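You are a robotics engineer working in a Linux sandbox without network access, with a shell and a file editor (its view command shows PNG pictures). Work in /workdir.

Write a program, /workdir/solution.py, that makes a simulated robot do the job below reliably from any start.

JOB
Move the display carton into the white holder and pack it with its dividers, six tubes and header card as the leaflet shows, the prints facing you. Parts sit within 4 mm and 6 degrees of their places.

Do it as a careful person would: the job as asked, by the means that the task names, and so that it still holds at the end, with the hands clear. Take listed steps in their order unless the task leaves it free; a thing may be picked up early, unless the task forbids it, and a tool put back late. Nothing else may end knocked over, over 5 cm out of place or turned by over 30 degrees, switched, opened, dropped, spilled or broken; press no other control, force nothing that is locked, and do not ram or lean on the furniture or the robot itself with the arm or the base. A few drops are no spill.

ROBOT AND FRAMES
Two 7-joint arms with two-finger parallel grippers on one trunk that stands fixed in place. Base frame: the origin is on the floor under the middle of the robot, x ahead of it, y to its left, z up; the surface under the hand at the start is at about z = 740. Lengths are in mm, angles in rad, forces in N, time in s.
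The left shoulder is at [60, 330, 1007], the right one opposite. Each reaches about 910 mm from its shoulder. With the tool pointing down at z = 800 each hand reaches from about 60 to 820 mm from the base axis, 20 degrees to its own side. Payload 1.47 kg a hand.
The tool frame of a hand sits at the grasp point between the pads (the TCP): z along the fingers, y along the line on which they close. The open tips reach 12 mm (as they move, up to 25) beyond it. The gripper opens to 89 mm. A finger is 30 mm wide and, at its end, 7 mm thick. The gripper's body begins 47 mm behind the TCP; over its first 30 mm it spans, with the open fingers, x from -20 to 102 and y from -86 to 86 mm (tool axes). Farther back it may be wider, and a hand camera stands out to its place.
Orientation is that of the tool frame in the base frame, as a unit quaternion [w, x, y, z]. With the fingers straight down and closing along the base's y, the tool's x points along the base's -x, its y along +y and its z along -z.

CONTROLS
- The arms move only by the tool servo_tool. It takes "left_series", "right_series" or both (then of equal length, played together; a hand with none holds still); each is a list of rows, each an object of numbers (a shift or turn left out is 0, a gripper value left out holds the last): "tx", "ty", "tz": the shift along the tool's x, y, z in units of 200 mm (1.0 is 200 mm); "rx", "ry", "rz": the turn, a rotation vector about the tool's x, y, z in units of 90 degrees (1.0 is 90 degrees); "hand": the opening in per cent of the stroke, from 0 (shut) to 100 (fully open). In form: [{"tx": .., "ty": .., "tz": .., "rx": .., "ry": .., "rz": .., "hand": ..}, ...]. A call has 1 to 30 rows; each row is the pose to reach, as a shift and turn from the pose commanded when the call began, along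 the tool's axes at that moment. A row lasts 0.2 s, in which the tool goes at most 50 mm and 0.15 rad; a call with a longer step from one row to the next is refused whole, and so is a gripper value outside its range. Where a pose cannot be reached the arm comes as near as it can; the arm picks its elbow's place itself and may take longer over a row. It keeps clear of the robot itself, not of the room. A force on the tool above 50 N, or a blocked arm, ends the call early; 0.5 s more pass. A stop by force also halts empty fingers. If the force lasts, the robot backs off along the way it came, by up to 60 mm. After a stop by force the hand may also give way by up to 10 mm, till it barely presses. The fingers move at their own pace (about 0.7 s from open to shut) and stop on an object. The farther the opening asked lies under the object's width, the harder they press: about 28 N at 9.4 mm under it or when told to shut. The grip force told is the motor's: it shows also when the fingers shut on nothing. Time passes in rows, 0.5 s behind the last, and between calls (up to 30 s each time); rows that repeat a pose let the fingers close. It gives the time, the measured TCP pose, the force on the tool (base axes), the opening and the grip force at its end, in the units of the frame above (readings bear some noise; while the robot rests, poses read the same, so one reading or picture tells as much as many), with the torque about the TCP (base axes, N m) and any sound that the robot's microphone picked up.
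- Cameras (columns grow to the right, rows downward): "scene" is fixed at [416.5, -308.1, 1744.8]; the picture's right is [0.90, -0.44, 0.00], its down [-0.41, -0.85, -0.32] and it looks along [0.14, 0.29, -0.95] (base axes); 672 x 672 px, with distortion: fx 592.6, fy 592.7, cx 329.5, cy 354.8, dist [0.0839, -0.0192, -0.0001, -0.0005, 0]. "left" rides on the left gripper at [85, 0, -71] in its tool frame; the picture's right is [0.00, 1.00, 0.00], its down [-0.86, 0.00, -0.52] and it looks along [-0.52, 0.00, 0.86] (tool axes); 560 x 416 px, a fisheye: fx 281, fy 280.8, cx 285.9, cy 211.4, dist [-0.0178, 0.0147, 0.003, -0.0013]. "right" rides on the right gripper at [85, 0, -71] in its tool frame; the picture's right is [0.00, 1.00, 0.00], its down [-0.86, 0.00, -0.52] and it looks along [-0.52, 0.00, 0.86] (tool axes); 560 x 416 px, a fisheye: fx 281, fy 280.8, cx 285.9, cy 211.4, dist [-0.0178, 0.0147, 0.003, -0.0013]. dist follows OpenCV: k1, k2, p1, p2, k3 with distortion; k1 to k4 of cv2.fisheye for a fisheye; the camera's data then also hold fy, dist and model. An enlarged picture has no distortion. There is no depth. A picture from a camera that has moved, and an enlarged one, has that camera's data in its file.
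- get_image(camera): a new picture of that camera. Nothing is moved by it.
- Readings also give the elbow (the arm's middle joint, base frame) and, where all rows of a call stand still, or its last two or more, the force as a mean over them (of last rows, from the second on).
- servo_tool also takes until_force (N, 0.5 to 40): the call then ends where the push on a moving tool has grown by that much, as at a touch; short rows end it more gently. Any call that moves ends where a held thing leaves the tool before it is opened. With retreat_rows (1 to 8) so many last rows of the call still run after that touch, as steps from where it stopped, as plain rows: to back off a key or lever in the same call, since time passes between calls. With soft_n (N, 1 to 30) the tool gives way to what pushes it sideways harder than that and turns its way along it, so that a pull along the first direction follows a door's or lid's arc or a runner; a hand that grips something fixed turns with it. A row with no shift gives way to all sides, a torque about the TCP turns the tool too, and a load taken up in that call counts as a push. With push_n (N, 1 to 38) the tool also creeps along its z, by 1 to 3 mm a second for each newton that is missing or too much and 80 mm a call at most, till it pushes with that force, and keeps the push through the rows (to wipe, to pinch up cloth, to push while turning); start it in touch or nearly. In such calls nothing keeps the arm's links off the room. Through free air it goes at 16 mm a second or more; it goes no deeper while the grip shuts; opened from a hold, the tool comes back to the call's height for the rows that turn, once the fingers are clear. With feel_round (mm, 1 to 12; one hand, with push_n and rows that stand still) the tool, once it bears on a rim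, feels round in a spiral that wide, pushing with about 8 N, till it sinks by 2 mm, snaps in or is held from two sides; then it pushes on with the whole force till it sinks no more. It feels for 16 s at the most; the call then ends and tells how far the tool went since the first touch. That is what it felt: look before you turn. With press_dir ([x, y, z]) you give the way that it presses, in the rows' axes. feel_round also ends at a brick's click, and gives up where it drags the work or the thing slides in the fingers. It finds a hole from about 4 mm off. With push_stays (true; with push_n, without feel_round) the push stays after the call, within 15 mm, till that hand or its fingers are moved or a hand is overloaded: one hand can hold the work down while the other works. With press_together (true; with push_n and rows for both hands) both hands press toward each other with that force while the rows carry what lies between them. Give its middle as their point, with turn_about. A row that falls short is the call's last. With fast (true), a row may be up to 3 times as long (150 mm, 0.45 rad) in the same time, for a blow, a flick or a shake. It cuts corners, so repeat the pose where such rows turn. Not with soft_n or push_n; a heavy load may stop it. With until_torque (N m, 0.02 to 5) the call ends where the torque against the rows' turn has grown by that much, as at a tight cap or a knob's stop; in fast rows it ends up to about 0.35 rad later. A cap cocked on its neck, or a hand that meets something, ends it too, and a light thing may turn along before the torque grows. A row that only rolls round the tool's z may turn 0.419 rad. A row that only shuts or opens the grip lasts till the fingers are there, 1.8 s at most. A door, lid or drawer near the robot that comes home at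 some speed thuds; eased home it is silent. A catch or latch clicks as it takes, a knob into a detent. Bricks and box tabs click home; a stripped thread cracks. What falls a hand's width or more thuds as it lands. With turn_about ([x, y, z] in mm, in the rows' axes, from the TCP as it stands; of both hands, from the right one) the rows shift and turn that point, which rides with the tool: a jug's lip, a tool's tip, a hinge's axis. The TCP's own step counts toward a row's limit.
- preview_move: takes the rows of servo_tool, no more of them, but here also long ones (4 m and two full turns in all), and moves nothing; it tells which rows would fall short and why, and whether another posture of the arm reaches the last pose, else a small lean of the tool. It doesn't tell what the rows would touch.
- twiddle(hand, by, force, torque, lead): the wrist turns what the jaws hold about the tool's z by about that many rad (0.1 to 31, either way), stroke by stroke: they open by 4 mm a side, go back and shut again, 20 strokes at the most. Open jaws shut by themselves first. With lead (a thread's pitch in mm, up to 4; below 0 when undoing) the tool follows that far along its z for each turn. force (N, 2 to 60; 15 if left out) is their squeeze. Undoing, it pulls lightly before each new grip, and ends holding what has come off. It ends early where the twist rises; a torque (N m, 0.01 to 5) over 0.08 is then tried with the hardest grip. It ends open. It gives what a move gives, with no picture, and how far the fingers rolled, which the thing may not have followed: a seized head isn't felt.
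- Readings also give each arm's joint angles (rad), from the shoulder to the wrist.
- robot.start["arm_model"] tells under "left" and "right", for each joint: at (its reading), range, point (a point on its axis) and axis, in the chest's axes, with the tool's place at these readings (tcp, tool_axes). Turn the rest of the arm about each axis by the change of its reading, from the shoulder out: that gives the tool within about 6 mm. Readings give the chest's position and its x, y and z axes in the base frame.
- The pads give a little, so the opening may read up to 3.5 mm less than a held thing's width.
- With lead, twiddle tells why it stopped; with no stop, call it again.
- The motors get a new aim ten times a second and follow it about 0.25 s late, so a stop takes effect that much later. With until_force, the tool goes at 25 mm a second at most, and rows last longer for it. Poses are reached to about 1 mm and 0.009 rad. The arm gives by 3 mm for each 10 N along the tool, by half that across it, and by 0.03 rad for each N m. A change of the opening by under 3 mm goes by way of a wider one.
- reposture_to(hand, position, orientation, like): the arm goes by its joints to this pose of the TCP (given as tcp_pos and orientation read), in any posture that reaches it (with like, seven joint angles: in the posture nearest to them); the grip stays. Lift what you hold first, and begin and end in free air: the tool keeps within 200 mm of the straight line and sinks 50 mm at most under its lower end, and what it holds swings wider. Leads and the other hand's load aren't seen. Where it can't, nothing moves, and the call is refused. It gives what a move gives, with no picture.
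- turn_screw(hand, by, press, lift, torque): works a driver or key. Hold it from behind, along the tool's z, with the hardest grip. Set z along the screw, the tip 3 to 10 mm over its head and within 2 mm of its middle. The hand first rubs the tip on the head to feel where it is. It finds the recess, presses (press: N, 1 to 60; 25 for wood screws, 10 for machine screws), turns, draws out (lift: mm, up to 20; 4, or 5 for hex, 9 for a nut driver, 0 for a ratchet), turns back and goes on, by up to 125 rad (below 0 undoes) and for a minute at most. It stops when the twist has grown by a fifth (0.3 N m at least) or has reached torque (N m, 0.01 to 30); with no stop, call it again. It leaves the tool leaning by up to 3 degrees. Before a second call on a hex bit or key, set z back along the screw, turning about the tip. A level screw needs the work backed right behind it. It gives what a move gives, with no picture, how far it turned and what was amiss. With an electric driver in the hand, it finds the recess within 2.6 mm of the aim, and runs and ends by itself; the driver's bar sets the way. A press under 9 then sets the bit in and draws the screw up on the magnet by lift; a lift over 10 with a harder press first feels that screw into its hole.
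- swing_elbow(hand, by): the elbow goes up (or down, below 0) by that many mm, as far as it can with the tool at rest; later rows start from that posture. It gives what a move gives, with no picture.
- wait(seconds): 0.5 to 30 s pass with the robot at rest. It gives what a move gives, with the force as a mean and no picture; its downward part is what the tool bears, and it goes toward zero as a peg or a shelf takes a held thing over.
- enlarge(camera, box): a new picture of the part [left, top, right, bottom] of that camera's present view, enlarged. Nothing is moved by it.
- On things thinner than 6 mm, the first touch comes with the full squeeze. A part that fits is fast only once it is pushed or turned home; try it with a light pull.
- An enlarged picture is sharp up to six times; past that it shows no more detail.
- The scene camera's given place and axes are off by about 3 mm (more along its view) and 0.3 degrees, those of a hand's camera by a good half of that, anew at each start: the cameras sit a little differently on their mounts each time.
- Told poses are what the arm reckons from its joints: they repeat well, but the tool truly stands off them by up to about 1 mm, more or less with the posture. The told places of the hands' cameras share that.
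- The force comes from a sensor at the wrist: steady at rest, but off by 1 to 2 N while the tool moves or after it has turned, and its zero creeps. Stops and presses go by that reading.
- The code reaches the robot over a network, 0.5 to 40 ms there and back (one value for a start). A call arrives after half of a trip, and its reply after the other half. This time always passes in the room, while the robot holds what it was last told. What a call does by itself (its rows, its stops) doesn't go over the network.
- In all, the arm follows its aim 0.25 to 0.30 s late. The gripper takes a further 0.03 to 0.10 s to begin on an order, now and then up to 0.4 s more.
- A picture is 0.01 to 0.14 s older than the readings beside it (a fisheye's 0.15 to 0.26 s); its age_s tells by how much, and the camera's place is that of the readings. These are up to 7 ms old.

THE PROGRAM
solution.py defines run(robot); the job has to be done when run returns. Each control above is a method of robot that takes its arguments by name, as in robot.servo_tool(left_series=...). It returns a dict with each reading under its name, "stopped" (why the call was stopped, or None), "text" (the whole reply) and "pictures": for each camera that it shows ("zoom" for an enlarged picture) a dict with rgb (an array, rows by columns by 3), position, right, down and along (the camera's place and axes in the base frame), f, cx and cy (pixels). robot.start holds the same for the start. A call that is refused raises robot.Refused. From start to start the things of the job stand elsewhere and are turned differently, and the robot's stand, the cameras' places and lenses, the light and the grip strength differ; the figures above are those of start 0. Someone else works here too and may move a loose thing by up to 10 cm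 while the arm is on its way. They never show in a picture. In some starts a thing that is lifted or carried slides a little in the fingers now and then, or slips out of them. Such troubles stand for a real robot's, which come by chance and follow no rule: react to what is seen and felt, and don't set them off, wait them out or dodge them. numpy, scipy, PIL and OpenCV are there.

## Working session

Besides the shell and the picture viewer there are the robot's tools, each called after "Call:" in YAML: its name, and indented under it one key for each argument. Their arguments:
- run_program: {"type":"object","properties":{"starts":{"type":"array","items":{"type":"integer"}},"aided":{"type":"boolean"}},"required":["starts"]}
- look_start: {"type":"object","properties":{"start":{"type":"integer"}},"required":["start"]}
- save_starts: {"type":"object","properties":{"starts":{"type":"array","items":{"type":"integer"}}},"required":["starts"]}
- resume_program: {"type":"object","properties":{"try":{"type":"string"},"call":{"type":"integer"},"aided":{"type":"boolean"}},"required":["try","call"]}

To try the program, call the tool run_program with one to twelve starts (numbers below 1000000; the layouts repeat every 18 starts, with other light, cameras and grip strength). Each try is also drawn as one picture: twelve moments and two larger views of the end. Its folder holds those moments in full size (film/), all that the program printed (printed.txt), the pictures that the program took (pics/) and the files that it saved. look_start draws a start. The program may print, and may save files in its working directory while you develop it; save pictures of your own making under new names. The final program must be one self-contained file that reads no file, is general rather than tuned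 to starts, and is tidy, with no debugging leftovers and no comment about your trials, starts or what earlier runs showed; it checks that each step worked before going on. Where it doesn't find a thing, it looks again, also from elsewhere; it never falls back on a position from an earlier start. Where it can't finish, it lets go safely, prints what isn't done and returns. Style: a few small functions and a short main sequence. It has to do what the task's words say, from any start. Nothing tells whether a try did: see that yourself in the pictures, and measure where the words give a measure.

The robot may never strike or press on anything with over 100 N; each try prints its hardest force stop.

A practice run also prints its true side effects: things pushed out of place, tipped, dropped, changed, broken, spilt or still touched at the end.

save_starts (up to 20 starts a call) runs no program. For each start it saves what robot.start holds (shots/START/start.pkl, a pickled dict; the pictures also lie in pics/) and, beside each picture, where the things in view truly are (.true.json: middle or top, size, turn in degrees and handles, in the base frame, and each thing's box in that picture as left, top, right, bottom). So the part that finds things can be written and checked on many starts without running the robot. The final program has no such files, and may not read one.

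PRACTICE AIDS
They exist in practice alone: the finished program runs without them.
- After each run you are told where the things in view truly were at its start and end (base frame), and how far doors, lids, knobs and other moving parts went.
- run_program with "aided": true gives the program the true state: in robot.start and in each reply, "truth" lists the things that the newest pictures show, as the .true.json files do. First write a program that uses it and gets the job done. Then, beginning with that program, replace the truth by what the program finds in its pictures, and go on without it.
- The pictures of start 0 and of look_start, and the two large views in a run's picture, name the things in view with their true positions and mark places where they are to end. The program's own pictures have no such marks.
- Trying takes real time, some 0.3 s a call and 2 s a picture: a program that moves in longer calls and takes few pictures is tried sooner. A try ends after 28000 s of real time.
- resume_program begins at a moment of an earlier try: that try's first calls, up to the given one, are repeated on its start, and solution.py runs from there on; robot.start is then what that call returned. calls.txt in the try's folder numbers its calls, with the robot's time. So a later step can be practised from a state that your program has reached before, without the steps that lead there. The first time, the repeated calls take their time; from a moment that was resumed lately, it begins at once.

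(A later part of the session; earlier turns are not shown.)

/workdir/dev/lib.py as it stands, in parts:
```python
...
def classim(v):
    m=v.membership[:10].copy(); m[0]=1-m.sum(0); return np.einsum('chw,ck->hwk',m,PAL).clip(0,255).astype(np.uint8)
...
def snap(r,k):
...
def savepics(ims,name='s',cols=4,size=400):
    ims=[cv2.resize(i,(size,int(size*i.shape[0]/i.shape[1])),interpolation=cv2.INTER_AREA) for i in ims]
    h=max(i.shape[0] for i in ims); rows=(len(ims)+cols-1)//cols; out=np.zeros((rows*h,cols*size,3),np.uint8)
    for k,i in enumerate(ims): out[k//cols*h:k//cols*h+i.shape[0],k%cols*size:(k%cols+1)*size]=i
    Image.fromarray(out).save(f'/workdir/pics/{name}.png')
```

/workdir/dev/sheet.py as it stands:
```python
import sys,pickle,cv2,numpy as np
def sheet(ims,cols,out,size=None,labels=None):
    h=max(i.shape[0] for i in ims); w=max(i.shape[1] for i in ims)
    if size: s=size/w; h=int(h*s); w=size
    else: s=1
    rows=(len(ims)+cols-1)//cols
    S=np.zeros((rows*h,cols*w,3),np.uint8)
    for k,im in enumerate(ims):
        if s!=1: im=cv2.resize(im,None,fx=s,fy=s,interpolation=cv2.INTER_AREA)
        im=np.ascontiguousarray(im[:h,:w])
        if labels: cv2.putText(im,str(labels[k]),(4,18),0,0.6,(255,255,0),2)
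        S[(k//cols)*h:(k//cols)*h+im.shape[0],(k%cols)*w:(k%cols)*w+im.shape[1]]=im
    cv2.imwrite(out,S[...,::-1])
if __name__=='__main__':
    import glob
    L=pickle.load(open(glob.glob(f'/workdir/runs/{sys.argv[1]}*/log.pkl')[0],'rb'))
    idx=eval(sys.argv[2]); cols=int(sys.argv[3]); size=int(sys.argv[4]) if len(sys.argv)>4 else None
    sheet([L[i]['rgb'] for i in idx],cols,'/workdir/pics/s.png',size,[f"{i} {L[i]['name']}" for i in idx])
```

```bash
cd /workdir; cat src/p5_job.py
```

```text
# ---------------------------------------------------------------- the job

Seat = namedtuple("Seat", "name pose")
TUBES = ("cream tube", "green tube", "pink tube")
SEATS = [Seat("carton", pose((0, 0, 6))), Seat("long divider", pose((-2, 0, 3))),
         *[Seat("short divider", pose((-2, y, 3), rz=90)) for y in (24.5, -24.5)],
         *[Seat(name, pose((x, y, 3))) for x in (18.5, -22.5) for name, y in zip(TUBES, (49, 0, -49))],
         Seat("header card", pose((42.2, 0, 3)))]
ATTEMPTS = 14
FIXTURES = ("parcel", "parcel", "leaflet", "tray", "holder", "rack")
FLOORS = {"holder": 0, "carton": 0, "tray": 14}  # what things rest on, and how deep its sockets are
INVENTORY = (*FIXTURES, "carton", "header card", "long divider", "short divider", "short divider",
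             *TUBES[::-1] * 2)
RACK_SLOTS = {"header card": [pose((52, 0, 6), ry=1)], "long divider": [pose((0, 0, 6))],
              "short divider": [pose((-52, y, 6)) for y in (46, -46)]}
UPRIGHT = [pose()]
LYING = [pose((0, 0, 16), ry=97.5) @ pose(rz=side) for side in (0, 180)]
FLAT = [pose((0, 0, 1.5), ry=side) for side in (90, -90)]
RESTS = {"carton": UPRIGHT, "long": FLAT, "short": FLAT, "header": FLAT, "tube": UPRIGHT * 2 + LYING}

# Camera stations: eye, focus, and whether the camera is behind the hand.
OVERHEAD = (530, 250, 1280), (560, 250, 740), False
PERCH = (320, 400, 1150), (560, 130, 740), True
ELSEWHERE = [((620, 480, 1120), (600, 200, 740), True), ((700, 170, 1130), (600, 110, 740), True)]

# A guess: starting poses, the ways in which they may be off, and how widely to search round them.
Guess = namedtuple("Guess", "starts play spread")
FREE, LEVEL = np.ones(6), np.array([1, 1, 0.01, 0.01, 0.01, 0.6])
RESTING = np.array([1, 1, 0.5, 0.5, 0.5, 1.2])
VIEW_PLAY = np.array([1.2, 1.2, 1.2, 0.15, 0.15, 0.15])


def upright(thing):
    return thing.pose[2, 2] > 0.96


def strewn(rests, xs, ys, turn, count):
    steps = RANDOM.uniform([xs[0], ys[0], BENCH_TOP, 0, 0, -turn],
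                           [xs[1], ys[1], BENCH_TOP, 0, 0, turn], (count, 6))
    return nudged(np.array(rests)[np.arange(count) % len(rests)], steps, np.zeros(3))


def tumbled(thing, count):
    """Poses of any turn near a thing's present one."""
    steps = np.c_[RANDOM.normal(size=(count, 3)) * 30 + (0, 0, 20),
                  np.degrees(Rotation.from_quat(RANDOM.normal(size=(count, 4))).as_rotvec())]
    return nudged(thing.pose, steps, thing.pivot)


def twins(thing):
    """The poses in which a thing looks much as it does in its present one."""
    turns = {"carton": [(0, 0, 180)], "header": [(0, 0, 180), (0, 180, 0), (180, 0, 0)]}
    if thing.name in FIXTURES + TUBES or (upright(thing) and thing.name != "carton"):
        return []
    return [thing.pose @ nudged(np.eye(4), np.r_[0, 0, 0, turn], thing.pivot)
            for turn in turns.get(kind(thing), [(0, 180, 0)])]


class Job:
    """What is known of the things on the bench, and the steps that move them."""

    def __init__(self, robot):
        readings = dict(robot.start)
        self.arms = [Arm(robot, side, readings) for side in ("left", "right")]
        self.things, self.packed, self.tried, self.in_hand = [], {}, Counter(), None
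        self.perched = {arm: arm.bodies(arm.solve(arm.station(*PERCH)), 88) for arm in self.arms}

    @property
    def holder(self):
        return self.named("holder")[0]

    def named(self, name):
        return [thing for thing in self.things if thing.name == name]

    def others(self, *these):
        return [thing for thing in self.things if thing not in these]

    def loose(self, *names):
        return [thing for thing in self.things if thing.name in names
                and thing not in self.packed.values()]

    def at_holder(self, part):
        return norm((part.middle - self.holder.middle)[:2]) < 120

    def free_slots(self, card):
        slots = [self.named("rack")[0].pose @ slot for slot in RACK_SLOTS[card.name]]
        return [slot for slot in slots if all(distance(slot, other.pose)[0] > 40
                                              for other in self.named(card.name) if other is not card)]

    def partner(self, arm):
        return self.arms[arm is self.arms[0]]

    def travel(self, arm, target, load=None):
        arm.travel(target, [BENCH] + self.others(load) + self.partner(arm).bodies(), load)

    # ------------------------------------------------------------ looking

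    def look(self, focus=None, radius=0):
        self.arms[0].call("wait", seconds=0.5)
        robot_bodies = [body for arm in self.arms for body in arm.bodies()]
        return [view for arm in self.arms if (view := arm.look(robot_bodies, focus, radius))]

    def look_from(self, station):
        for arm in sorted(self.arms, key=lambda arm: arm.tool[2, 3]):
            self.travel(arm, arm.station(*station))
        return self.look()

    def calibrate_on_fingers(self, arm):
        arm.open_to(53)
        arm.call("wait", seconds=0.5)
        gripper = Body(gripper_shape(arm.gap), arm.tool)
        view = arm.look([gripper], carried(arm.tool, np.array([0, 0, 5]))[0], 55)
        fit_edges([gripper], [view], [], {arm.mount: np.array([2, 2, 2, 0.01, 0.01, 0.01])}, 4)

    def calibrate_on_fixtures(self, views):
        fixtures = self.named("holder") + self.named("rack")
        views = views + self.look(fixtures[0].middle, 200)
        free = {fixture: 3 * LEVEL for fixture in fixtures}
        free.update({arm.mount: np.repeat([0.05, 0.2], 3) for arm in self.arms})
        fit_edges(fixtures, views, self.others(*fixtures), free, 5)

    def fitted(self, thing, start, views, play):
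        """Fits a thing by its edges from a starting pose, narrowly and then widely.
        Gives how well its edges and colours suit the views at best, and in which pose."""
        fits, others = [], self.others(thing)
        for reach, doubt in ((4, 0), (np.clip(thing.shape.radius / 5, 12, 20), 0.06)):
            thing.pose = start
            share = fit_edges([thing], views, others, {thing: 0.75 * reach * play}, reach)
            fits.append((share + agreement([thing] + others, views)[thing][0] - doubt, thing.pose))
            if share > 0.85:
                break
        quality, thing.pose = max(fits, key=by_cost)
        return quality, thing.pose

    def settled(self, thing):
        """The nearest pose in which a thing rests squarely on what is under it."""
        floors = [BENCH] + [Body(body.shape, lifted(body.pose, -FLOORS[body.name]))
                            for body in self.others(thing) if body.name in FLOORS]
        depth = Solids(floors).cast(thing.middle + (0, 0, 10), np.array([[0, 0, -1.0]]))[0][0] - 10
        rest = max(RESTS[kind(thing)], key=lambda rest: rest[2, :3] @ thing.pose[2, :3])
        turn = thing.pose @ inv(rest)
        place = pose(rz=np.degrees(np.arctan2(turn[1, 0], turn[0, 0]))) @ rest
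        return pose(thing.middle - np.r_[carried(place, thing.pivot)[0, :2], min(depth, 100)]) @ place

    def astray(self, thing):
        """Whether a loose thing's pose lies on a parcel, whose card and labels can mimic it."""
        return thing.name not in FIXTURES and any(
            Solids([parcel]).gaps(Solids([thing]))[0] < 10 for parcel in self.named("parcel"))

    def locate(self, thing, views, guesses, decoys=(), least=1.0, enough=1.25):
        """Tries guesses till one suits the views well, and keeps the best. Tells whether it will do."""
        trials = []
        for rank, (starts, play, spread) in enumerate(guesses):
            if spread:
                search(thing, starts, spread * play, views, [*self.others(thing), *decoys])
                starts = [thing.pose]
            attempts = [(start, play) for start in starts]
            if play is RESTING:
                attempts = [(self.settled(thing), LEVEL), (thing.pose, FREE)]
            for start, play in attempts:
                fits = [self.fitted(thing, start, views, play)]
                fits += [self.fitted(thing, twin, views, play) for twin in twins(thing)]
                doubt = 0.1 * rank + 0.07 * (play is FREE) + self.astray(thing)
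                trials += [(quality - doubt, place) for quality, place in fits]
            quality, thing.pose = max(trials, key=by_cost)
            if quality > enough:
                break
        return quality > (0.6 if thing.name in FIXTURES else least)

    def confirm(self, thing, views, play=FREE):
        """Measures a thing that should be near its known pose."""
        return self.locate(thing, views, [Guess([thing.pose], play, 0), Guess([thing.pose], play, 10),
                                          Guess([thing.pose], FREE, 10)])

    def guesses(self, thing):
        """Where and how a thing may stand or lie, the likeliest first."""
        if thing.name in FIXTURES:
            xs = (820, 1050) if thing.name in ("leaflet", "parcel") else (400, 850)
            yield Guess(strewn(UPRIGHT, xs, (-750, 650), 20, 8000), LEVEL, 25)
            return
        if thing.name in RACK_SLOTS:
            yield Guess(self.free_slots(thing), LEVEL, 0)
        x, y = self.holder.pose[:2, 3]
        rests = FLAT if thing.name in RACK_SLOTS else RESTS[kind(thing)]
        yield Guess(strewn(rests, (x - 380, x + 260), (y - 620, y + 620), 180, 20000), RESTING, 20)
        yield Guess([thing.pose, *tumbled(thing, 20000)], FREE, 18)

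    def take_stock(self, views, names=INVENTORY):
        """Looks in the views for all that is not known. Tells whether nothing is missing now."""
        for number, name in enumerate(names):
            decoys, enough = [], 1.25 if name in FIXTURES + TUBES else 1.45
            while len(self.named(name)) <= names[:number].count(name) and len(decoys) < 3:
                thing = Body(SHAPES[name], np.eye(4), name)
                found = self.locate(thing, views, self.guesses(thing), decoys, enough=enough)
                (self.things if found else decoys).append(thing)
        return all(len(self.named(name)) == names.count(name) for name in names)

    def forget_moved(self, views, least):
        """Forgets the loose things that the views do not show where they were."""
        seen = agreement(self.things, views)
        gone = [thing for thing in self.loose(*(seat.name for seat in SEATS))
                if seen[thing][1] > 1000 and seen[thing][0] < least]
        self.things = self.others(*gone)
        return gone

    def find_all(self, views, names=INVENTORY):
        """Takes stock, with more views from elsewhere as long as something is missing."""
        for station in ELSEWHERE:
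            if self.take_stock(views, names):
                return True
            views += self.look_from(station)
        return self.take_stock(views, names)

    def first_survey(self):
        views = self.look_from(OVERHEAD)
        for arm in self.arms:
            self.calibrate_on_fingers(arm)
            arm.open_to(88)
        views += self.look_from(PERCH)
        self.find_all(views, FIXTURES)
        if not (self.named("holder") and self.named("rack")):
            raise Mishap("the holder or the rack is not to be seen")
        self.find_all(views)
        self.calibrate_on_fixtures(views)
        for thing in self.others(*self.named("holder"), *self.named("rack")):
            play = RESTING if thing.name in (*TUBES, "carton") else LEVEL
            self.locate(thing, views, [Guess([thing.pose], play, 20 * (thing.name in FIXTURES))])

    def survey(self, doubted=None):
        """Finds all anew that has moved, and the loose things of the doubted name."""
        for arm in sorted(self.arms, key=lambda arm: arm.tool[2, 3]):
            self.travel(arm, arm.station(*OVERHEAD))
            arm.open_to(88)
        views = self.look() + self.views_at_holder(self.holder.middle)
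        views += self.look_from(PERCH) + self.views_at_holder(self.holder.middle)
        self.forget_moved(views, 0.4)
        for thing in self.loose(doubted):
            if not self.locate(thing, views, [Guess([thing.pose], LEVEL, 0)], least=1.45):
                self.things.remove(thing)
        self.find_all(views)

    def views_at_holder(self, focus):
        """Enlarged views, each set right by the holder and the carton in it."""
        holder, carton = self.holder, self.packed.get(0)
        views = self.look(focus, 140)
        for view in views:
            fit_edges([holder], [view], self.others(holder), {view: VIEW_PLAY}, 6)
        if carton:
            before = carton.pose
            fit_edges([carton, holder], views, self.others(carton, holder),
                      {carton: LEVEL, **{view: VIEW_PLAY / 2 for view in views}})
            for inside in set(self.packed.values()) - {carton}:
                inside.pose = carton.pose @ inv(before) @ inside.pose
        return views

    def measure(self, part, play):
        """Measures a part in new, enlarged views. Tells whether it is seen."""
        if self.at_holder(part):
            views = self.views_at_holder((part.middle + self.holder.middle) / 2)
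        else:
            views = self.look(part.middle, part.shape.radius + 30)
        return self.confirm(part, views, play)

    # ------------------------------------------------------------ planning

    def seat_poses(self, number):
        """The poses in which a part sits right in that seat."""
        seat, anchor = SEATS[number], self.packed[0] if number else self.holder
        turns = (0,) if seat.name in ("carton", "header card") else (0, 180)
        return [anchor.pose @ seat.pose @ pose(rz=turn) for turn in turns]

    def misfit(self, part, number):
        """How far a part is off that seat, as a share of the 4 mm and 6 degrees allowed."""
        return min(max(np.divide(distance(part.pose, place, part.pivot), (4, 6)))
                   for place in self.seat_poses(number))

    def free_spots(self, part):
        """(cost, pose) for a part that is to wait: in the rack, or on the bench before the holder."""
        if part.name in RACK_SLOTS:
            return [(0, slot @ pose(rz=turn)) for slot in self.free_slots(part) for turn in (0, 180)]
        solids, spots = Solids(self.others(part)), []
        for x, y in product(range(-280, -130, 35), range(-400, 401, 40)):
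            place = pose(carried(self.holder.pose, np.array([x, y, 0]))[0])
            room = solids.gaps(Solids([Body(part.shape, place)])).min()
            away = distance(place, self.holder.pose)[0]
            if room > 50:
                spots.append((0.01 * max(0, 130 - room) ** 2 + 0.05 * away, place))
        return [(cost, place @ pose(rz=turn)) for cost, place in sorted(spots, key=by_cost)[:3]
                for turn in range(0, 180, 45)]

    def steps(self, arm, part, grips, places=None, keep=()):
        """The ways, cheapest first, for an arm to take a part, or to leave it at one of (cost, pose)."""
        solids, steps = Solids([BENCH] + self.others(part) + self.perched[self.partner(arm)]), []
        movable = [tube for tube in self.loose(*TUBES) if tube not in keep]
        fixed = Solids([BENCH] + self.others(part, *movable))
        for (extra, place), grip in product([(0, part.pose)] if places is None else places, grips):
            placed = Body(part.shape, place)
            rise = HOVER if self.at_holder(placed) else grip.rise
            tool = place @ (grip.taken if places is None else grip.held)
            if not has_room(grip, tool, fixed):
                continue
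            ends = [backed(tool, rise)] * (places is None) + [lifted(tool, rise)]
            cost, blockers = rate(arm, grip, placed, tool, ends, solids, movable)
            if cost < np.inf:
                cost += extra + grip.cost / 2 + 12 * self.tried[arm, id(grip)]
                steps.append(Step(cost, arm, grip, place, rise, blockers))
        return sorted(steps, key=by_cost)

    def plans_by_one_hand(self, arm, part, places, keep):
        return [Plan(take.cost + leave.cost, part, take, leave)
                for take in self.steps(arm, part, SEATING[kind(part)], None, keep)
                for leave in self.steps(arm, part, [take.grip], places, keep)]

    def plans_by_two_hands(self, arm, part, places, keep):
        takes = self.steps(arm, part, LIFTING[kind(part)] + SEATING[kind(part)], None, keep)
        leaves = takes and self.steps(self.partner(arm), part, SEATING[kind(part)], places, keep)
        return [Plan(take.cost + leave.cost + PASSING_COST, part, take, leave)
                for take, leave in product(takes[:60], leaves[:24])]

    def plan(self, parts, places, keep=()):
        """The cheapest way to bring one of the parts to one of (cost, pose)."""
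        plans = []
        for source in (self.plans_by_one_hand, self.plans_by_two_hands):
            if all(plan.cost > PASSING_COST for plan in plans):
                plans += [plan for part, arm in product(parts, self.arms)
                          for plan in source(arm, part, places, keep)]
        for plan in sorted(plans, key=by_cost):
            if plan.take.arm is plan.leave.arm or meeting(
                    plan.take, plan.leave, plan.part, [BENCH] + self.others(plan.part)) is not None:
                return plan
        return None

    def plan_aside(self, tube, keep=()):
        """A plan that stands a tube on a free spot, or else the tube that is in the way of that."""
        plan = self.plan([tube], self.free_spots(tube), keep)
        if plan and plan.blockers:
            return self.plan_aside(plan.blockers[0], (*keep, tube))
        return plan

    def next_move(self, number):
        """The plan that fills a seat, with the seat's number; or else one that makes way for it."""
        name, places = SEATS[number].name, self.seat_poses(number)
        room = Solids([Body(SHAPES[name], places[0])])
        near = [thing for thing in self.loose(name, *TUBES) if room.gaps(Solids([thing]))[0] < 20]
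        parts = [thing for thing in near if thing.name == name][:1] or self.loose(name)
        plan = self.plan(parts, [(0, place) for place in places])
        in_way = [thing for thing in near if thing not in parts] + (plan.blockers if plan else [])
        if plan and not in_way:
            return plan, number
        for tube in in_way:
            if aside := self.plan_aside(tube):
                return aside, None
        raise Mishap(f"no way to get at the {name}")

    # ------------------------------------------------------------ handling

    def perch(self, arm):
        self.travel(arm, arm.station(*PERCH))
        arm.open_to(88)

    def reach_for(self, step, part):
        """Brings the open hand before the part and measures it from there. Tells whether it is seen."""
        step.arm.open_to(step.grip.opening)
        self.travel(step.arm, backed(part.pose @ step.grip.taken, step.rise))
        return self.measure(part, LEVEL if self.in_hand is None else FREE)

    def approach(self, step, part):
        """Gets ready to take a part. Tells whether all still stands as it was planned for."""
        self.perch(self.partner(step.arm))
        if not self.reach_for(step, part):
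            self.things.remove(part)
        if self.forget_moved(self.look(), 0.15) or part not in self.things:
            self.survey()
            return False
        return max(distance(step.place, part.pose, part.pivot)) < 7

    def grasp(self, step, part):
        arm, grip, tool = step.arm, step.grip, part.pose @ step.grip.taken
        arm.slide(backed(tool, step.rise - 10))
        arm.slide(backed(tool, -grip.extra), step=4, touch=5)
        short = -(inv(tool) @ arm.tool)[2, 3]
        if short < 4:
            arm.open_to(0)
        if not (arm.holds and grip.width - 7 < arm.gap < max(grip.width + 7, grip.opening - 3)):
            arm.open_to(grip.opening)
            arm.slide(backed(tool, step.rise))
            raise Mishap(f"the fingers missed the {part.name}")
        self.in_hand = inv(backed(grip.held, short))

    def carry(self, arm, part, place):
        self.travel(arm, place @ inv(self.in_hand), part)
        part.pose = arm.tool @ self.in_hand

    def meet(self, take, leave, part, places):
        """Holds the part out to the other hand. Gives the step by which that is to leave it."""
        giving = take._replace(grip=take.grip._replace(held=inv(self.in_hand)))
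        for leave in [leave] + self.steps(leave.arm, part, SEATING[kind(part)], places)[:20]:
            place = meeting(giving, leave, part, [BENCH] + self.others(part))
            if place is not None and not leave.blockers:
                self.carry(take.arm, part, place)
                return leave
        raise Mishap(f"no way to pass the {part.name} on")

    def hand_over(self, plan, places):
        """Passes the held part to the other hand. Gives the step by which that is to leave it."""
        giver, part = plan.take.arm, plan.part
        for _ in range(3):
            leave = self.meet(plan.take, plan.leave, part, places)
            planned, seen = part.pose, self.reach_for(leave, part)
            if not giver.holds:
                raise Mishap(f"the {part.name} slipped out")
            self.in_hand = inv(giver.tool) @ part.pose
            if seen and max(distance(planned, part.pose, part.pivot)) < 12:
                self.grasp(leave, part)
                giver.open_to(plan.take.grip.opening)
                giver.slide(backed(giver.commanded, HOVER))
                part.pose = leave.arm.tool @ self.in_hand
                self.perch(giver)
                return leave
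            self.perch(leave.arm)
        raise Mishap(f"the {part.name} is not steady in the hand")

    def line_up(self, arm, part, aim):
        """Moves the held part to its aim in the air, measuring how it really lies in the hand."""
        for _ in range(4):
            part.pose = arm.tool @ self.in_hand
            seen = self.measure(part, FREE)
            if not arm.holds:
                raise Mishap(f"the {part.name} slipped out")
            if seen:
                self.in_hand, off = inv(arm.tool) @ part.pose, max(distance(part.pose, aim()))
                if off > 12:
                    self.carry(arm, part, aim())
                    continue
                arm.slide(aim() @ inv(self.in_hand), step=8)
                if off < 5:
                    return
        raise Mishap(f"the {part.name} is not steady in the hand")

    def set_in(self, step, part, aim):
        """Carries the held part to its aim, and lets go of it once it is down."""
        arm, hover = step.arm, step.rise
        self.carry(arm, part, lifted(aim(), hover))
        for aside in (0, 1.5, -1.5, 3, -3):
            self.line_up(arm, part, lambda: lifted(aim() @ pose((0, aside, 0)), hover))
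            above = arm.commanded
            arm.slide(lifted(above, -hover - 1), step=2.5, touch=5 if part.name in TUBES else 8)
            down = arm.holds and (arm.tool @ self.in_hand - aim())[2, 3] < 5
            if down:
                arm.open_to(step.grip.opening)
            arm.slide(above, step=8)
            part.pose = aim() if down else arm.tool @ self.in_hand
            if down:
                self.in_hand = None
                return
        raise Mishap(f"the {part.name} does not go in")

    def put_away(self, step, part, origin):
        """Leaves a part that is still held on a free spot, or else where it was."""
        part.pose = step.arm.tool @ self.in_hand
        grip = step.grip._replace(held=inv(self.in_hand))
        self.perch(self.partner(step.arm))
        for leave in self.steps(step.arm, part, [grip], self.free_spots(part) + [(100, origin)])[:1]:
            self.set_in(leave, part, lambda: leave.place)

    def transfer(self, plan, number):
        """Takes a part and leaves it as planned, in the seat of that number if there is one."""
        step, part, origin = plan.take, plan.part, plan.part.pose

        def places():
            return [(0, place) for place in ([plan.leave.place] if number is None
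                                             else self.seat_poses(number))]

        def aim():
            return min((place for _, place in places()), key=lambda place: norm(place - step.place))

        self.grasp(step, part)
        try:
            step.arm.slide(lifted(step.arm.commanded, step.rise), step=8)
            part.pose = step.arm.tool @ self.in_hand
            step = plan.leave if plan.leave.arm is step.arm else self.hand_over(plan, places())
            self.set_in(step, part, aim)
        except Mishap:
            if step.arm.holds:
                self.put_away(step, part, origin)
            raise

    def accept(self, part, number):
        """Counts a measured part as packed if it sits well in the seat of that number."""
        if number is not None and part in self.things and self.misfit(part, number) < 0.8:
            self.packed[number] = part
        return number in self.packed

    def move(self, plan, number):
        part = plan.part
        self.tried.update((step.arm, id(step.grip)) for step in (plan.take, plan.leave))
        ready = self.approach(plan.take, part)
        if ready and not self.accept(part, number):
            self.transfer(plan, number)
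            if not self.measure(part, LEVEL if upright(part) else FREE):
                raise Mishap(f"the {part.name} is not where it was put")
            self.accept(part, number)

    def let_go(self):
        """Sets down whatever is held and lifts the hands off the work."""
        self.in_hand = None
        for arm in self.arms:
            with suppress(Mishap):
                if arm.holds and not self.partner(arm).holds:
                    arm.slide(lifted(arm.tool, BENCH_TOP - arm.tool[2, 3]), step=5, touch=4)
            with suppress(Mishap):
                if arm.squeezes:
                    arm.open_to(arm.gap + 16)
            with suppress(Mishap):
                if arm.tool[2, 3] < 950:
                    arm.slide(backed(arm.tool, HOVER), step=8)

    def fill(self, number):
        """Fills one seat, starting afresh after each mishap. Tells whether it is filled."""
        self.tried.clear()
        shaken = False
        for _ in range(ATTEMPTS):
            if number in self.packed:
                break
            try:
                if shaken or not self.loose(SEATS[number].name):
                    self.survey(SEATS[number].name)
                self.move(*self.next_move(number))
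                shaken = False
            except Mishap as mishap:
                print(f"{SEATS[number].name}: {mishap}")
                self.let_go()
                shaken = True
        return number in self.packed

    def inspect(self):
        """Looks the display over; what is off its seat counts as loose again. Tells whether all sits."""
        self.look_from(PERCH)
        views = self.views_at_holder(self.packed[0].middle + (0, 0, 30))
        for number, part in list(self.packed.items()):
            if kind(part) in ("tube", "header") and not (
                    self.confirm(part, views, LEVEL) and self.misfit(part, number) < 1):
                del self.packed[number]
        return len(self.packed) == len(SEATS)

    def withdraw(self):
        self.let_go()
        with suppress(Mishap):
            for arm in sorted(self.arms, key=lambda arm: arm.tool[2, 3]):
                self.perch(arm)


def run(robot):
    job = Job(robot)
    try:
        job.first_survey()
        for _ in range(3):
            if not all(job.fill(number) for number in range(len(SEATS))) or job.inspect():
                break
    except Mishap as mishap:
        print(mishap)
    job.withdraw()
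    undone = [seat.name for number, seat in enumerate(SEATS) if number not in job.packed]
    print("Not done: " + ", ".join(undone) if undone else "The display is packed.")
```

```bash
cd /workdir; cat dev/lib.py dev/hook.py mk.sh dev/sum.sh dev/t15.py dev/t36.py; cat dev/cfg.json; ls runs dev
```

```text
import glob,json,pickle,time,sys
for f in sorted(glob.glob('/workdir/src/p*.py')): exec(compile(open(f).read(),f,'exec'))
from sheet import sheet
np.set_printoptions(precision=2,suppress=True,linewidth=170)
def L_(s): return pickle.load(open(sorted(glob.glob(f'/workdir/runs/00[789]_start{s}/log.pkl'))[-1],'rb'))
def mkviews(L,mounts=None):
    mounts=mounts or {h:Body(None,np.eye(4)) for h in ('left','right')}
    V=[];grey={}
    for p in L:
        if p['cam']=='scene': continue
        if p.get('model')=='fisheye' and p['cam'] not in grey: grey[p['cam']]=bench_tone(p['rgb'])
        rb=[Body(gripper_shape(round(g)),T) for g,T in zip(p['gap'],(p['TL'],p['TR']))]
        v=View(p,p['TL'] if p['cam']=='left' else p['TR'],mounts[p['cam']],grey[p['cam']],rb); v.tag=p['name']; v.cam=p['cam']; V.append(v)
    return V,mounts
def truths(L):
    out=[]
    for p in L:
        for t in p['truth'] or []:
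            if not any(o['name']==t['name'] and norm(np.array(o['centre'])-t['centre'])<10 for o in out): out.append(t)
    return out
def overlay(v,bodies,others=(),scale=1,col=(0,255,0)):
    im=cv2.resize(v.rgb,None,fx=scale,fy=scale,interpolation=cv2.INTER_CUBIC)
    for b in bodies:
        m=v.match_edges(b,[o for o in list(bodies)+list(others) if o is not b],2)
        for u in v.project(carried(b.pose,m.points)): cv2.circle(im,tuple(np.round(((u+.5)*scale-.5)*4).astype(int)),2,col,-1,cv2.LINE_AA,2)
    return im
PAL=np.array([(255,0,255),(128,128,128),(255,255,255),(0,0,0),(160,90,20),(240,220,150),(255,150,170),(200,0,40),(150,240,170),(0,110,40)],float)
def classim(v):
    m=v.membership[:10].copy(); m[0]=1-m.sum(0); return np.einsum('chw,ck->hwk',m,PAL).clip(0,255).astype(np.uint8)
def yaw_of(T): return np.degrees(np.arctan2(-T[0,1],T[1,1]))
def tilt_of(T): return np.degrees(np.arccos(T[2,2].clip(-1,1)))
def calib(L,V):
    for v,k in ((V[1],0),(V[3],1)):
        g=v.robot_bodies[k]; g.shape=gripper_shape(L[1]['gap'][k])
        fit_edges([g],[v],[],{v.mount:np.array([2,2,2,.01,.01,.01])},4)
def err(b,T):
    c=[t for t in T if b.name.split()[-1] in t['name'].split() and (b.name.split()[0] in t['name'] or 'tube' in b.name)]
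    if not c: return f"({b.pose[0,3]:.0f},{b.pose[1,3]:.0f},{yaw_of(b.pose):.0f})"
    t=min(c,key=lambda t:norm(t['centre']-b.middle)); m=360 if b.name=='carton' else 180
    return f"[{norm(t['centre']-b.middle):.0f},{(yaw_of(b.pose)-90-t['yaw']+m/2)%m-m/2:.0f},{tilt_of(b.pose)-t['tilt']:.0f}]"
class Still:
    class Refused(Exception): pass
    def __init__(s,k): s.start=pickle.load(open(f'/workdir/shots/{k%18}/start.pkl','rb'))
def loadW(s): return [Body(SHAPES[n],p,n) for n,p in pickle.load(open(f'/workdir/dev/W{s}.pkl','rb'))]
from PIL import Image
def rundir(r): return sorted(glob.glob(f'/workdir/runs/{r}*'))[-1]
_S={}
_P={}
def picfile(d,n):
    if d not in _P:
        ns=[int(l.split()[0]) for l in open(d+'/calls.txt') if l.split()[3] in ('get_image','enlarge')]
        fs=sorted(glob.glob(d+'/pics/*.png'),key=lambda f:int(f.split('/')[-1].split('_')[0])); fs=[f for f in fs if '/000_' not in f]
        _P[d]=dict(zip(ns,fs)); _P[d]['ref']=[int(l[1:].split()[0]) for l in open(d+'/dbg.txt') if 'REFUSED' in l]
    return _P[d][n-sum(r<n for r in _P[d]['ref'])]
def snap(r,k):
    d=rundir(r)
    if d not in _S: _S[d]=pickle.load(open(d+'/snaps.pkl','rb'))
    s=_S[d][k]; V=[]
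    for v in s['views']:
        f=picfile(d,v['meta']['n'])
        pic=dict(v['meta'],rgb=np.array(Image.open(f).convert('RGB')))
        rb=[Body(Shape(*[(c,[p]) for c,p in zip(cs,ps)]),T) for cs,ps,T in v['rb']]
        w=View(pic,v['tool0'],Body(None,v['mount']),v['grey'],rb); w.pose=v['pose']; w.tool0=v['tool0']; V.append(w)
    job=Job.__new__(Job); job.things=[Body(SHAPES[n],p,n) for n,p in s['others']]; job.packed={}
    b=Body(SHAPES[s['name']],s['before'],s['name']); job.things.append(b)
    return job,b,V,s
def savepics(ims,name='s',cols=4,size=400):
    ims=[cv2.resize(i,(size,int(size*i.shape[0]/i.shape[1])),interpolation=cv2.INTER_AREA) for i in ims]
    h=max(i.shape[0] for i in ims); rows=(len(ims)+cols-1)//cols; out=np.zeros((rows*h,cols*size,3),np.uint8)
    for k,i in enumerate(ims): out[k//cols*h:k//cols*h+i.shape[0],k%cols*size:(k%cols+1)*size]=i
    Image.fromarray(out).save(f'/workdir/pics/{name}.png')


# ======================= development harness
import pickle as _pk, time as _tm, traceback as _tb
_run = run
def run(robot):
    np.set_printoptions(precision=1, suppress=True, linewidth=200)
    out = open("dbg.txt", "w"); S = dict(n=0, truth={}, t=0.0); snaps = []; calls = []
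    def say(*a): print(f"[{S['n']} {S['t']:.0f}s]", *a, file=out, flush=True)
    class Proxy:
        start, Refused = robot.start, robot.Refused
        def __getattr__(self, name):
            def f(**kw):
                S["n"] += 1
                try: r = getattr(robot, name)(**kw)
                except robot.Refused as e:
                    say("REFUSED", name, e, {k: np.round(v, 2) for k, v in kw.items() if k in ("position", "like")}); raise
                S["t"] = r.get("time_s", S["t"])
                if r.get("truth") is not None and r.get("pictures"):
                    if S.get("tn", -9) < S["n"] - 1: S["truth"] = {}
                    S["tn"] = S["n"]
                    for t in r["truth"]: S["truth"][t["name"], tuple(t["centre"])] = t
                for p in (r.get("pictures") or {}).values(): p["n"] = S["n"]
                calls.append((name, kw, {k: v for k, v in r.items() if k != "pictures"}))
                if r["stopped"] and "as much as was asked" not in r["stopped"]: say("   stopped:", str(r["stopped"])[:150])
                for w in ("thud", "click", "crack"):
                    if w in r["text"]: say("   sound:", w)
                return r
            return f
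    def yaw(T): return np.degrees(np.arctan2(-T[0, 1], T[1, 1]))
    def tilt(T): return np.degrees(np.arccos(T[2, 2].clip(-1, 1)))
    def show(T): return f"{T[:3,3]} y{yaw(T):.1f} t{tilt(T):.1f}"
    def err(b):
        c = [t for t in S["truth"].values() if b.name.split()[-1] in t["name"].split() and (b.name.split()[0] in t["name"] or "tube" in b.name)]
        if not c: return ""
        t = min(c, key=lambda t: norm(t["centre"] - b.middle)); m = 360 if b.name == "carton" else 180
        return f"ERR{b.middle - t['centre']} y{(yaw(b.pose)-90-t['yaw']+m/2)%m-m/2:.1f} t{tilt(b.pose)-t['tilt']:.1f}"
    vi = View.__init__
    def vinit(self, picture, *a):
        vi(self, picture, *a); self.meta = {k: v for k, v in picture.items() if k != "rgb"}; self.tool0 = self.pose
    View.__init__ = vinit
    def vsnap(v): return dict(meta=v.meta, tool0=v.tool0, pose=v.pose, mount=v.mount.pose, grey=v.grey, rb=[(b.shape.colours, b.shape.corners, b.pose) for b in v.robot_bodies])
    def wrap(cls, name):
        old = getattr(cls, name)
        def deco(new): setattr(cls, name, lambda self, *a, **k: new(old, self, *a, **k))
        return deco
    Q = []
    @wrap(Job, "fitted")
    def _(old, self, *a):
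        q = old(self, *a); Q.append(round(float(q[0]), 2)); return q
    @wrap(Job, "locate")
    def _(old, self, thing, views, *a, **k):
        Q.clear(); before = thing.pose; r = old(self, thing, views, *a, **k)
        snaps.append(dict(n=S["n"], name=thing.name, before=before, after=thing.pose, others=[(b.name, b.pose) for b in self.others(thing)], views=[vsnap(v) for v in views], truth=list(S["truth"].values())))
        d = distance(before, thing.pose, thing.pivot)
        say(f"   see#{len(snaps)-1}", thing.name, "ok" if r else "FAIL", Q, show(thing.pose), f"moved {d[0]:.1f}/{d[1]:.1f}", err(thing)); return r
    @wrap(Job, "forget_moved")
    def _(old, self, views, *a):
        seen = agreement(self.things, views); r = old(self, views, *a)
        low = [(b.name, round(float(v[0]), 2), int(v[1])) for b, v in seen.items() if v[0] < 0.45 and v[1] > 300 and b.name not in FIXTURES]
        if low or r: say("   low", low, "GONE" if r else "", [b.name for b in r])
        return r
    @wrap(Job, "next_move")
    def _(old, self, number):
        t0 = _tm.process_time(); plan, k = r = old(self, number); t, l = plan.take, plan.leave; A = t.place @ t.grip.taken; B = l.place @ l.grip.held
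        say(f"PLAN {number}->{k}", t.arm.side[0].upper() + ("" if t.arm is l.arm else "+"), plan.part.name, f"c{plan.cost:.0f} w{t.grip.width}", show(t.place), "" if k is not None else "-> " + show(l.place), f"lean {tilt(-A):.0f}/{tilt(-B):.0f}", f"cpu {_tm.process_time()-t0:.0f}"); return r
    @wrap(Job, "grasp")
    def _(old, self, step, part):
        old(self, step, part); say("   grasp", step.arm.side, "gap", step.arm.gap, "extra", round((inv(step.grip.held) @ inv(self.in_hand))[2, 3], 1), "F", step.arm.readings[step.arm.side + "_wrist_force"])
    import json as _js, os as _os, random as _rd
    cfg = _js.load(open("/workdir/dev/cfg.json")); dropped = Counter(); say("cwd", _os.getcwd(), cfg)
    globals()["ATTEMPTS"] = cfg.get("attempts", ATTEMPTS)
    @wrap(Job, "fill")
    def _(old, self, number):
        if number in cfg.get("skip", []): return True
        r = old(self, number)
        if not r: say("UNFILLED", number)
        return r or (number > 1 and cfg.get("go_on", False))
    if cfg.get("skip"): Job.inspect = lambda self: True
    @wrap(Job, "carry")
    def _(old, self, arm, part, place):
        if _rd.random() < cfg.get("drop", {}).get(kind(part), 0) and not dropped[part.name]:
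            dropped[part.name] += 1; a, b = arm.tool, place @ inv(self.in_hand); f = min(1, max(0, _rd.uniform(*cfg.get("where", [0, 1]))))
            mid = nudged(a, np.r_[f * (b - a)[:3, 3], f * np.degrees(turn_between(a, b))], np.zeros(3))
            low = min(c[:, 2].min() for c in Solids([Body(part.shape, mid @ self.in_hand)]).corners)
            mid = nudged(mid, np.array([_rd.gauss(0, s) for s in (1, 1, 0, 1.5, 1.5, 1.5)]), np.zeros(3))
            try: self.travel(arm, lifted(mid, BENCH_TOP + (140 if 0 < f < 1 else _rd.uniform(85, 140)) - low), part)
            except Mishap: return old(self, arm, part, place)
            say("FORCED DROP", part.name, round(f, 2)); arm.open_to(arm.gap + 6); arm.open_to(0); raise Mishap("practice drop")
        return old(self, arm, part, place)
    @wrap(Arm, "route")
    def _(old, self, *a):
        r = old(self, *a); say("   route", self.side, [int(self.tool_at(q)[2, 3]) for q in r]); return r
    @wrap(Arm, "slide")
    def _(old, self, target, *a, **k):
        r = old(self, target, *a, **k); d = distance(self.tool, target); F = np.array(self.readings[self.side + "_wrist_force"])
        if d[0] > 3.5 or norm(F) > 6: say("   slide", k, "off", (self.tool - target)[:3, 3], f"{d[1]:.1f}", "F", F, "gap", self.gap)
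        return r
    @wrap(Job, "misfit")
    def _(old, self, part, number):
        r = old(self, part, number); say(f"   misfit {number} {r:.2f}"); return r
    @wrap(Job, "survey")
    def _(old, self, *a): say("SURVEY"); return old(self, *a)
    @wrap(Job, "let_go")
    def _(old, self, *a): say("LET GO"); return old(self, *a)
    @wrap(Job, "put_away")
    def _(old, self, *a): say("PUT AWAY"); return old(self, *a)
    mi = Mishap.__init__
    def minit(self, *a): say("MISHAP", *a); mi(self, *a)
    Mishap.__init__ = minit
    t0 = _tm.time()
    try: _run(Proxy())
    except Exception: say(_tb.format_exc()); raise
    finally:
        say("END wall", round(_tm.time() - t0), "cpu", round(_tm.process_time()))
        _pk.dump(snaps, open("snaps.pkl", "wb")); _pk.dump(calls, open("calls.pkl", "wb"))
#!/bin/bash
cd /workdir; if [ "$1" = final ]; then cat src/p*.py > solution.py; else cat src/p*.py dev/hook.py > solution.py; fi; python -c "import ast;ast.parse(open('/workdir/solution.py').read())" && wc -l solution.py
#!/bin/bash
# summary of runs: sum.sh 012 [pattern]
for d in /workdir/runs/$1*; do echo "== $(basename $d)"; grep -E "${2:-MISHAP|FAIL|FORCED|GONE|END|PUT AWAY|REFUSED|Error|\+ }" $d/dbg.txt | sed 's/the commanded pose is now the measured one//; s/  */ /g' | cut -c1-${W:-150} | head -n ${N:-40}; done
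exec(open('lib.py').read())
for s in eval(sys.argv[1]):
    L=L_(s); V,M=mkviews(L); calib(L,V); T=truths(L); t0=time.time()
    job=Job(Still(s)); Q={}
    for a in job.arms: a.mount=M[a.side]
    q0=job.fitted
    def q(th,*a):
        r=q0(th,*a); Q.setdefault(th,[]).append(round(float(r[0]),2)); return r
    job.fitted=q
    wide=[v for v in V if v.bend is not None]; it=iter([wide[:2],wide[2:],[],[],[],[]])
    job.look_from=lambda st: next(it); job.look=lambda *a: [V[6],V[8]]; job.calibrate_on_fingers=lambda a:None
    for a in job.arms: a.open_to=lambda g:None
    job.first_survey()
    print(s,round(time.time()-t0),' '.join(f"{'' if b in job.things else '!'}{b.name[:3]}{max(Q[b])}{err(b,T)}" for b in Q),flush=True)
    pickle.dump([(b.name,b.pose) for b in job.things],open(f'/workdir/dev/W{s}.pkl','wb'))
exec(open('/workdir/dev/lib.py').read())
rows=[]
for s in list(range(36))+list(range(100,160)):
    class R: start=pickle.load(open(f'/workdir/shots/{s}/start.pkl','rb'))
    job=Job(R)
    for a in job.arms:
        v=a.lens; g=box(np.arange(300,860,10),np.arange(-600,600,10),[BENCH_TOP]); px=v.project(g); c,r=v.nearest(px[v.inside(px)])
        t=tones(v.rgb)[r,c]; t=t[(t[:,0]>4.2)&(norm(t[:,1:],axis=1)<0.2)]; m=np.median(t,0)
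        for _ in range(5): m=t[norm((t-m)/(0.25,0.06,0.06),axis=1)<1].mean(0)
        sel=t[norm((t-m)/(0.25,0.06,0.06),axis=1)<1]
        gr=v.rgb.astype(np.float32).mean(2); nz=np.median(abs(gr-cv2.GaussianBlur(gr,(0,0),2))[r,c])/np.exp(m[0])*100
        rows.append((s,a.side[0],*m,bench_tone(v.rgb)[0],sel[:,0].std(),nz))
A=np.array([r[2:] for r in rows]); print(np.percentile(A,[0,5,25,50,75,95,100],axis=0).round(3))
for k,name in ((0,'bright'),(1,'rg'),(2,'bg'),(5,'noise')):
    o=np.argsort(A[:,k]); print(name,'low',[(rows[i][0],rows[i][1],round(float(A[i,k]),2)) for i in o[:5]],'high',[(rows[i][0],rows[i][1],round(float(A[i,k]),2)) for i in o[-7:]])
print('old differs',[(r[0],r[1],round(float(r[2]),2),round(float(r[5]),2)) for r in rows if abs(r[2]-r[5])>0.07])
{"drop":{"short":0.9,"long":0.45,"header":1,"carton":0.25},"where":[-0.15,1.1],"skip":[4,5,6,7,8,9],"attempts":4,"go_on":true}
dev:
D38_10.pkl
D38_2.pkl
D39_1.pkl
D41_1.pkl
D41_10.pkl
D45_3.pkl
F36.pkl
F37.pkl
F38.pkl
F39.pkl
F40.pkl
F41.pkl
F42.pkl
F43.pkl
F44.pkl
F45.pkl
F46.pkl
F47.pkl
F48.pkl
F49.pkl
F50.pkl
F51.pkl
F52.pkl
F53.pkl
W36.pkl
W37.pkl
W38.pkl
W39.pkl
W40.pkl
W41.pkl
W42.pkl
W43.pkl
W44.pkl
W45.pkl
W46.pkl
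W47.pkl
W48.pkl
W49.pkl
W50.pkl
W51.pkl
W52.pkl
W53.pkl
a.txt
b.txt
base0.py
calls.py
cfg.json
drop.py
ex1.py
ex2.py
ex3.py
ex4.py
ex5.py
fit0.py
g1.py
g2.py
g3.py
g4.py
g5.py
hook.py
kin0.py
lib.py
lst.py
no_1.pkl
no_10.pkl
no_2.pkl
o0.txt
o1.txt
o2.txt
ov.py
qh.pkl
sheet.py
sum.sh
t1.py
t10.py
t11.py
t12.py
t13.py
t14.py
t15.py
t16.py
t17.py
t18.py
t19.py
t2.py
t20.py
t21.py
t22.py
t23.py
t24.py
t25.py
t26.py
t27.py
t28.py
t29.py
t3.py
t30.py
t31.py
t31_a.pkl
t31_b.pkl
t32.py
t33.py
t34.py
t35.py
t36.py
t4.py
t5.py
t6.py
t7.py
t8.py
t9.py
tools.py

runs:
002_start6
003_start9
004_start9
006_start9
007_start9
008_start36
008_start37
008_start38
008_start39
008_start40
008_start41
008_start42
008_start43
008_start44
008_start45
008_start46
008_start47
009_start48
009_start49
009_start50
009_start51
009_start52
009_start53
010_start57
011_start57
011_start59
012_start55
012_start61
012_start64
012_start69
013_start56
013_start74
013_start75
013_start77
014_start80
014_start84
014_start85
014_start88
014_start92
014_start93
014_start95
014_start99
```

```bash
cd /workdir/dev; export OMP_NUM_THREADS=1 OPENBLAS_NUM_THREADS=1; cp -r ../src ../old/src_e; cat > t37.py <<'E'
exec(open('lib.py').read())
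job,b,V,s=snap('014_start92',0)
print(len(V),[v.grey for v in V])
savepics([v.rgb for v in V[:4]]+[classim(v) for v in V[:4]],cols=4,size=420)
E
python t37.py; python t36.py; head -30 ../runs/014_start92/dbg.txt | cut -c1-170
```

```text
4 [array([ 5.49,  0.02, -0.02], dtype=float32), array([ 5.14,  0.04, -0.04], dtype=float32), array([ 5.49,  0.02, -0.02], dtype=float32), array([ 5.14,  0.04, -0.04], dtype=float32)]
[[ 4.5  -0.14 -0.08  4.53  0.07  0.4 ]
 [ 4.75 -0.07 -0.03  4.78  0.08  0.59]
 [ 4.84 -0.03  0.01  4.88  0.09  0.79]
 [ 4.92 -0.01  0.03  4.96  0.1   0.99]
 [ 5.    0.01  0.05  5.04  0.1   1.34]
 [ 5.09  0.04  0.09  5.14  0.11  1.63]
 [ 5.29  0.17  0.13  5.32  0.13  1.87]]
bright low [(19, 'r', 4.5), (124, 'l', 4.59), (1, 'l', 4.64), (4, 'l', 4.67), (148, 'l', 4.71)] high [(29, 'l', 5.11), (159, 'l', 5.12), (32, 'l', 5.13), (12, 'l', 5.15), (32, 'r', 5.18), (26, 'l', 5.2), (150, 'l', 5.29)]
rg low [(147, 'l', -0.15), (15, 'l', -0.11), (157, 'r', -0.1), (116, 'r', -0.08), (17, 'r', -0.07)] high [(119, 'r', 0.05), (128, 'l', 0.05), (103, 'r', 0.06), (128, 'r', 0.07), (14, 'r', 0.08), (2, 'l', 0.08), (137, 'r', 0.17)]
bg low [(137, 'r', -0.08), (128, 'l', -0.05), (128, 'r', -0.05), (21, 'r', -0.04), (106, 'l', -0.04)] high [(155, 'r', 0.1), (155, 'l', 0.1), (15, 'l', 0.1), (157, 'r', 0.11), (147, 'l', 0.12), (17, 'r', 0.12), (17, 'l', 0.13)]
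noise low [(32, 'r', 0.4), (32, 'l', 0.45), (116, 'l', 0.56), (0, 'r', 0.57), (159, 'l', 0.57)] high [(157, 'l', 1.73), (133, 'l', 1.75), (101, 'r', 1.76), (129, 'l', 1.78), (151, 'l', 1.78), (109, 'r', 1.85), (2, 'l', 1.87)]
old differs [(3, 'l', 4.76, 4.87), (10, 'l', 4.83, 4.92), (17, 'l', 4.95, 5.03), (19, 'l', 4.81, 5.03), (34, 'l', 4.89, 5.14), (100, 'l', 5.01, 5.09), (111, 'l', 5.03, 5.17), (125, 'l', 4.84, 4.93), (127, 'l', 4.91, 4.98), (133, 'l', 4.78, 4.9), (138, 'l', 4.98, 5.25), (139, 'l', 4.94, 5.03), (144, 'l', 4.95, 5.02), (149, 'l', 5.0, 5.08), (158, 'l', 4.84, 4.92)]
[0 0s] cwd /workdir/runs/014_start92 {'drop': {'short': 0.9, 'long': 0.45, 'header': 1, 'carton': 0.25}, 'where': [-0.15, 1.1], 'skip': [4, 5, 6, 7, 8, 9], 'attempts': 4,
[0 0s]    route right [991, 1173]
[2 5s]    route left [1049, 1173]
[14 18s]    route right [1173, 1095]
[15 20s]    route left [1173, 1095]
[19 24s]    see#0 parcel ok [1.43] [925.  281.3 740.1] y-1.7 t0.1 moved 1217.5/1.7 
[19 24s]    see#1 parcel ok [1.24] [ 925.9 -578.3  739.6] y2.6 t0.5 moved 1318.7/2.7 
[19 24s]    see#2 leaflet ok [0.95] [883.5  68.6 740.7] y39.4 t0.3 moved 1156.2/39.4 
[19 24s]    see#3 tray ok [1.51] [ 626.8 -417.   740. ] y-0.0 t0.1 moved 1055.7/0.1 
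[19 24s]    see#4 holder ok [0.78] [997.3 -48.6 739.6] y34.8 t0.2 moved 1242.9/34.8 
[19 24s]    see#5 rack ok [1.05] [805.2 123.6 740.1] y1.2 t1.0 moved 1100.8/1.6 
[19 24s]    see#6 carton FAIL [0.81, 0.74, 0.87, 0.77, 0.8, 0.82] [692.  122.5 740. ] y180.0 t0.0 moved 1020.5/180.0 ERR[237.  -73.5   0. ] y-107.0 t0.0
[19 24s]    see#7 carton FAIL [0.49, 0.47, 0.56, 0.56, 0.62, 0.71] [ 836.3 -206.   753.4] y162.0 t56.4 moved 1155.6/157.6 ERR[ 408.5 -406.    -1.3] y-125.0 t56.4
[19 24s]    see#8 carton FAIL [0.94, 1.09, 1.13, 1.04, 0.79, 1.15] [866.  173.5 740. ] y-20.1 t0.0 moved 1152.2/20.1 ERR[411.  -22.5   0. ] y52.9 t0.0
[19 24s]    see#9 header card ok [0.54, 1.05, 0.98, 0.71, 1.18, 1.06, 0.84, 0.58, 1.15, 1.15, 0.7, 0.89, 1.17] [644.3 130.6 741.6] y-179.9 t90.0 moved 989.9/180.0 ERR[-23
[19 24s]    see#10 long divider ok [0.82, 0.65, 0.66, 0.84, 0.88, 1.48, 1.48] [705.4 118.7 747.9] y179.9 t6.3 moved 1033.3/179.9 ERR[ 2.9 -0.3  1.8] y-0.1 t6.3
[19 24s]    see#11 short divider ok [0.56, 0.38, 0.7, 0.72, 1.13, 1.2, 1.21, 1.24] [ 870.8 -264.7  793.1] y-6.9 t117.4 moved 1168.4/117.7 ERR[ 201.7 -335.8   12. ] y-6.9 
[19 24s]    see#12 short divider FAIL [0.56, 0.38, 0.5, 0.5, 0.76, 0.75, 0.79, 0.77] [ 881.1 -124.1  760.7] y-124.4 t76.3 moved 1151.3/139.1 ERR[ 220.2 -217.6   -3.6] y55
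[19 24s]    see#13 short divider ok [0.56, 0.38, 0.87, 0.98, 0.95, 0.97, 1.25, 1.41] [650.1  66.7 791.7] y2.8 t164.3 moved 991.8/177.4 ERR[ 3.1 -0.8 -1.4] y2.8 t164.3
[19 24s]    see#14 pink tube ok [1.34, 1.37] [741.5 -85.3 740. ] y140.4 t0.0 moved 1051.1/140.4 ERR[ 1.5  0.7 -0. ] y1.4 t0.0
[19 24s]    see#15 green tube ok [1.33, 1.33] [ 732.5 -232.2  740. ] y-69.3 t0.0 moved 1066.8/69.3 ERR[ 2.5  0.8 -0. ] y1.7 t0.0
[19 24s]    see#16 cream tube FAIL [0.48, 1.03, 1.1] [1208.4   34.8  770. ] y-164.6 t25.2 moved 1433.3/165.5 ERR[472.4  96.   24.3] y56.4 t25.2
[19 24s]    see#17 cream tube FAIL [0.59, 0.71, 0.73] [ 851.  -127.2  771.8] y129.8 t117.1 moved 1133.9/161.5 ERR[147.7 -78.8 -54.1] y-9.2 t117.1
[19 24s]    see#18 cream tube FAIL [1.01, 1.15, 1.27] [886.8 221.6 746.2] y30.4 t88.4 moved 1099.8/107.0 ERR[ 95.3 278.9 -51.1] y71.4 t88.4
[19 24s]    see#19 pink tube FAIL [0.47, 0.95, 0.91] [1078.4 -172.5  732. ] y175.5 t98.2 moved 1328.4/175.0 ERR[396.7 -89.5 -75.4] y36.5 t98.2
[19 24s]    see#20 pink tube FAIL [0.42, 0.97, 1.08] [ 956.5 -147.6  695.3] y4.8 t96.3 moved 1178.2/152.9 ERR[ 250.7  -13.9 -110.2] y45.8 t96.3
[19 24s]    see#21 pink tube ok [0.73, 1.26, 1.23] [1189.9 -248.6  744.8] y51.3 t103.9 moved 1413.1/111.3 ERR[496.3  28.6 -68.3] y-57.7 t103.9
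[19 24s]    see#22 green tube FAIL [0.86, 0.82, 0.87] [ 968.1 -407.1  756. ] y94.2 t97.5 moved 1279.6/126.7 ERR[ 242.5 -232.4  -50.7] y-14.8 t97.5
[19 24s]    see#23 green tube FAIL [0.83, 0.84, 0.86] [ 965.5 -407.1  756. ] y99.9 t97.5 moved 1281.7/129.8 ERR[ 245.6 -231.8  -50.7] y-9.1 t97.5
[19 24s]    see#24 green tube FAIL [0.87, 0.88, 0.86] [ 968.8 -407.3  756. ] y91.1 t97.5 moved 1277.9/125.0 ERR[ 240.  -232.7  -50.7] y-17.9 t97.5
```

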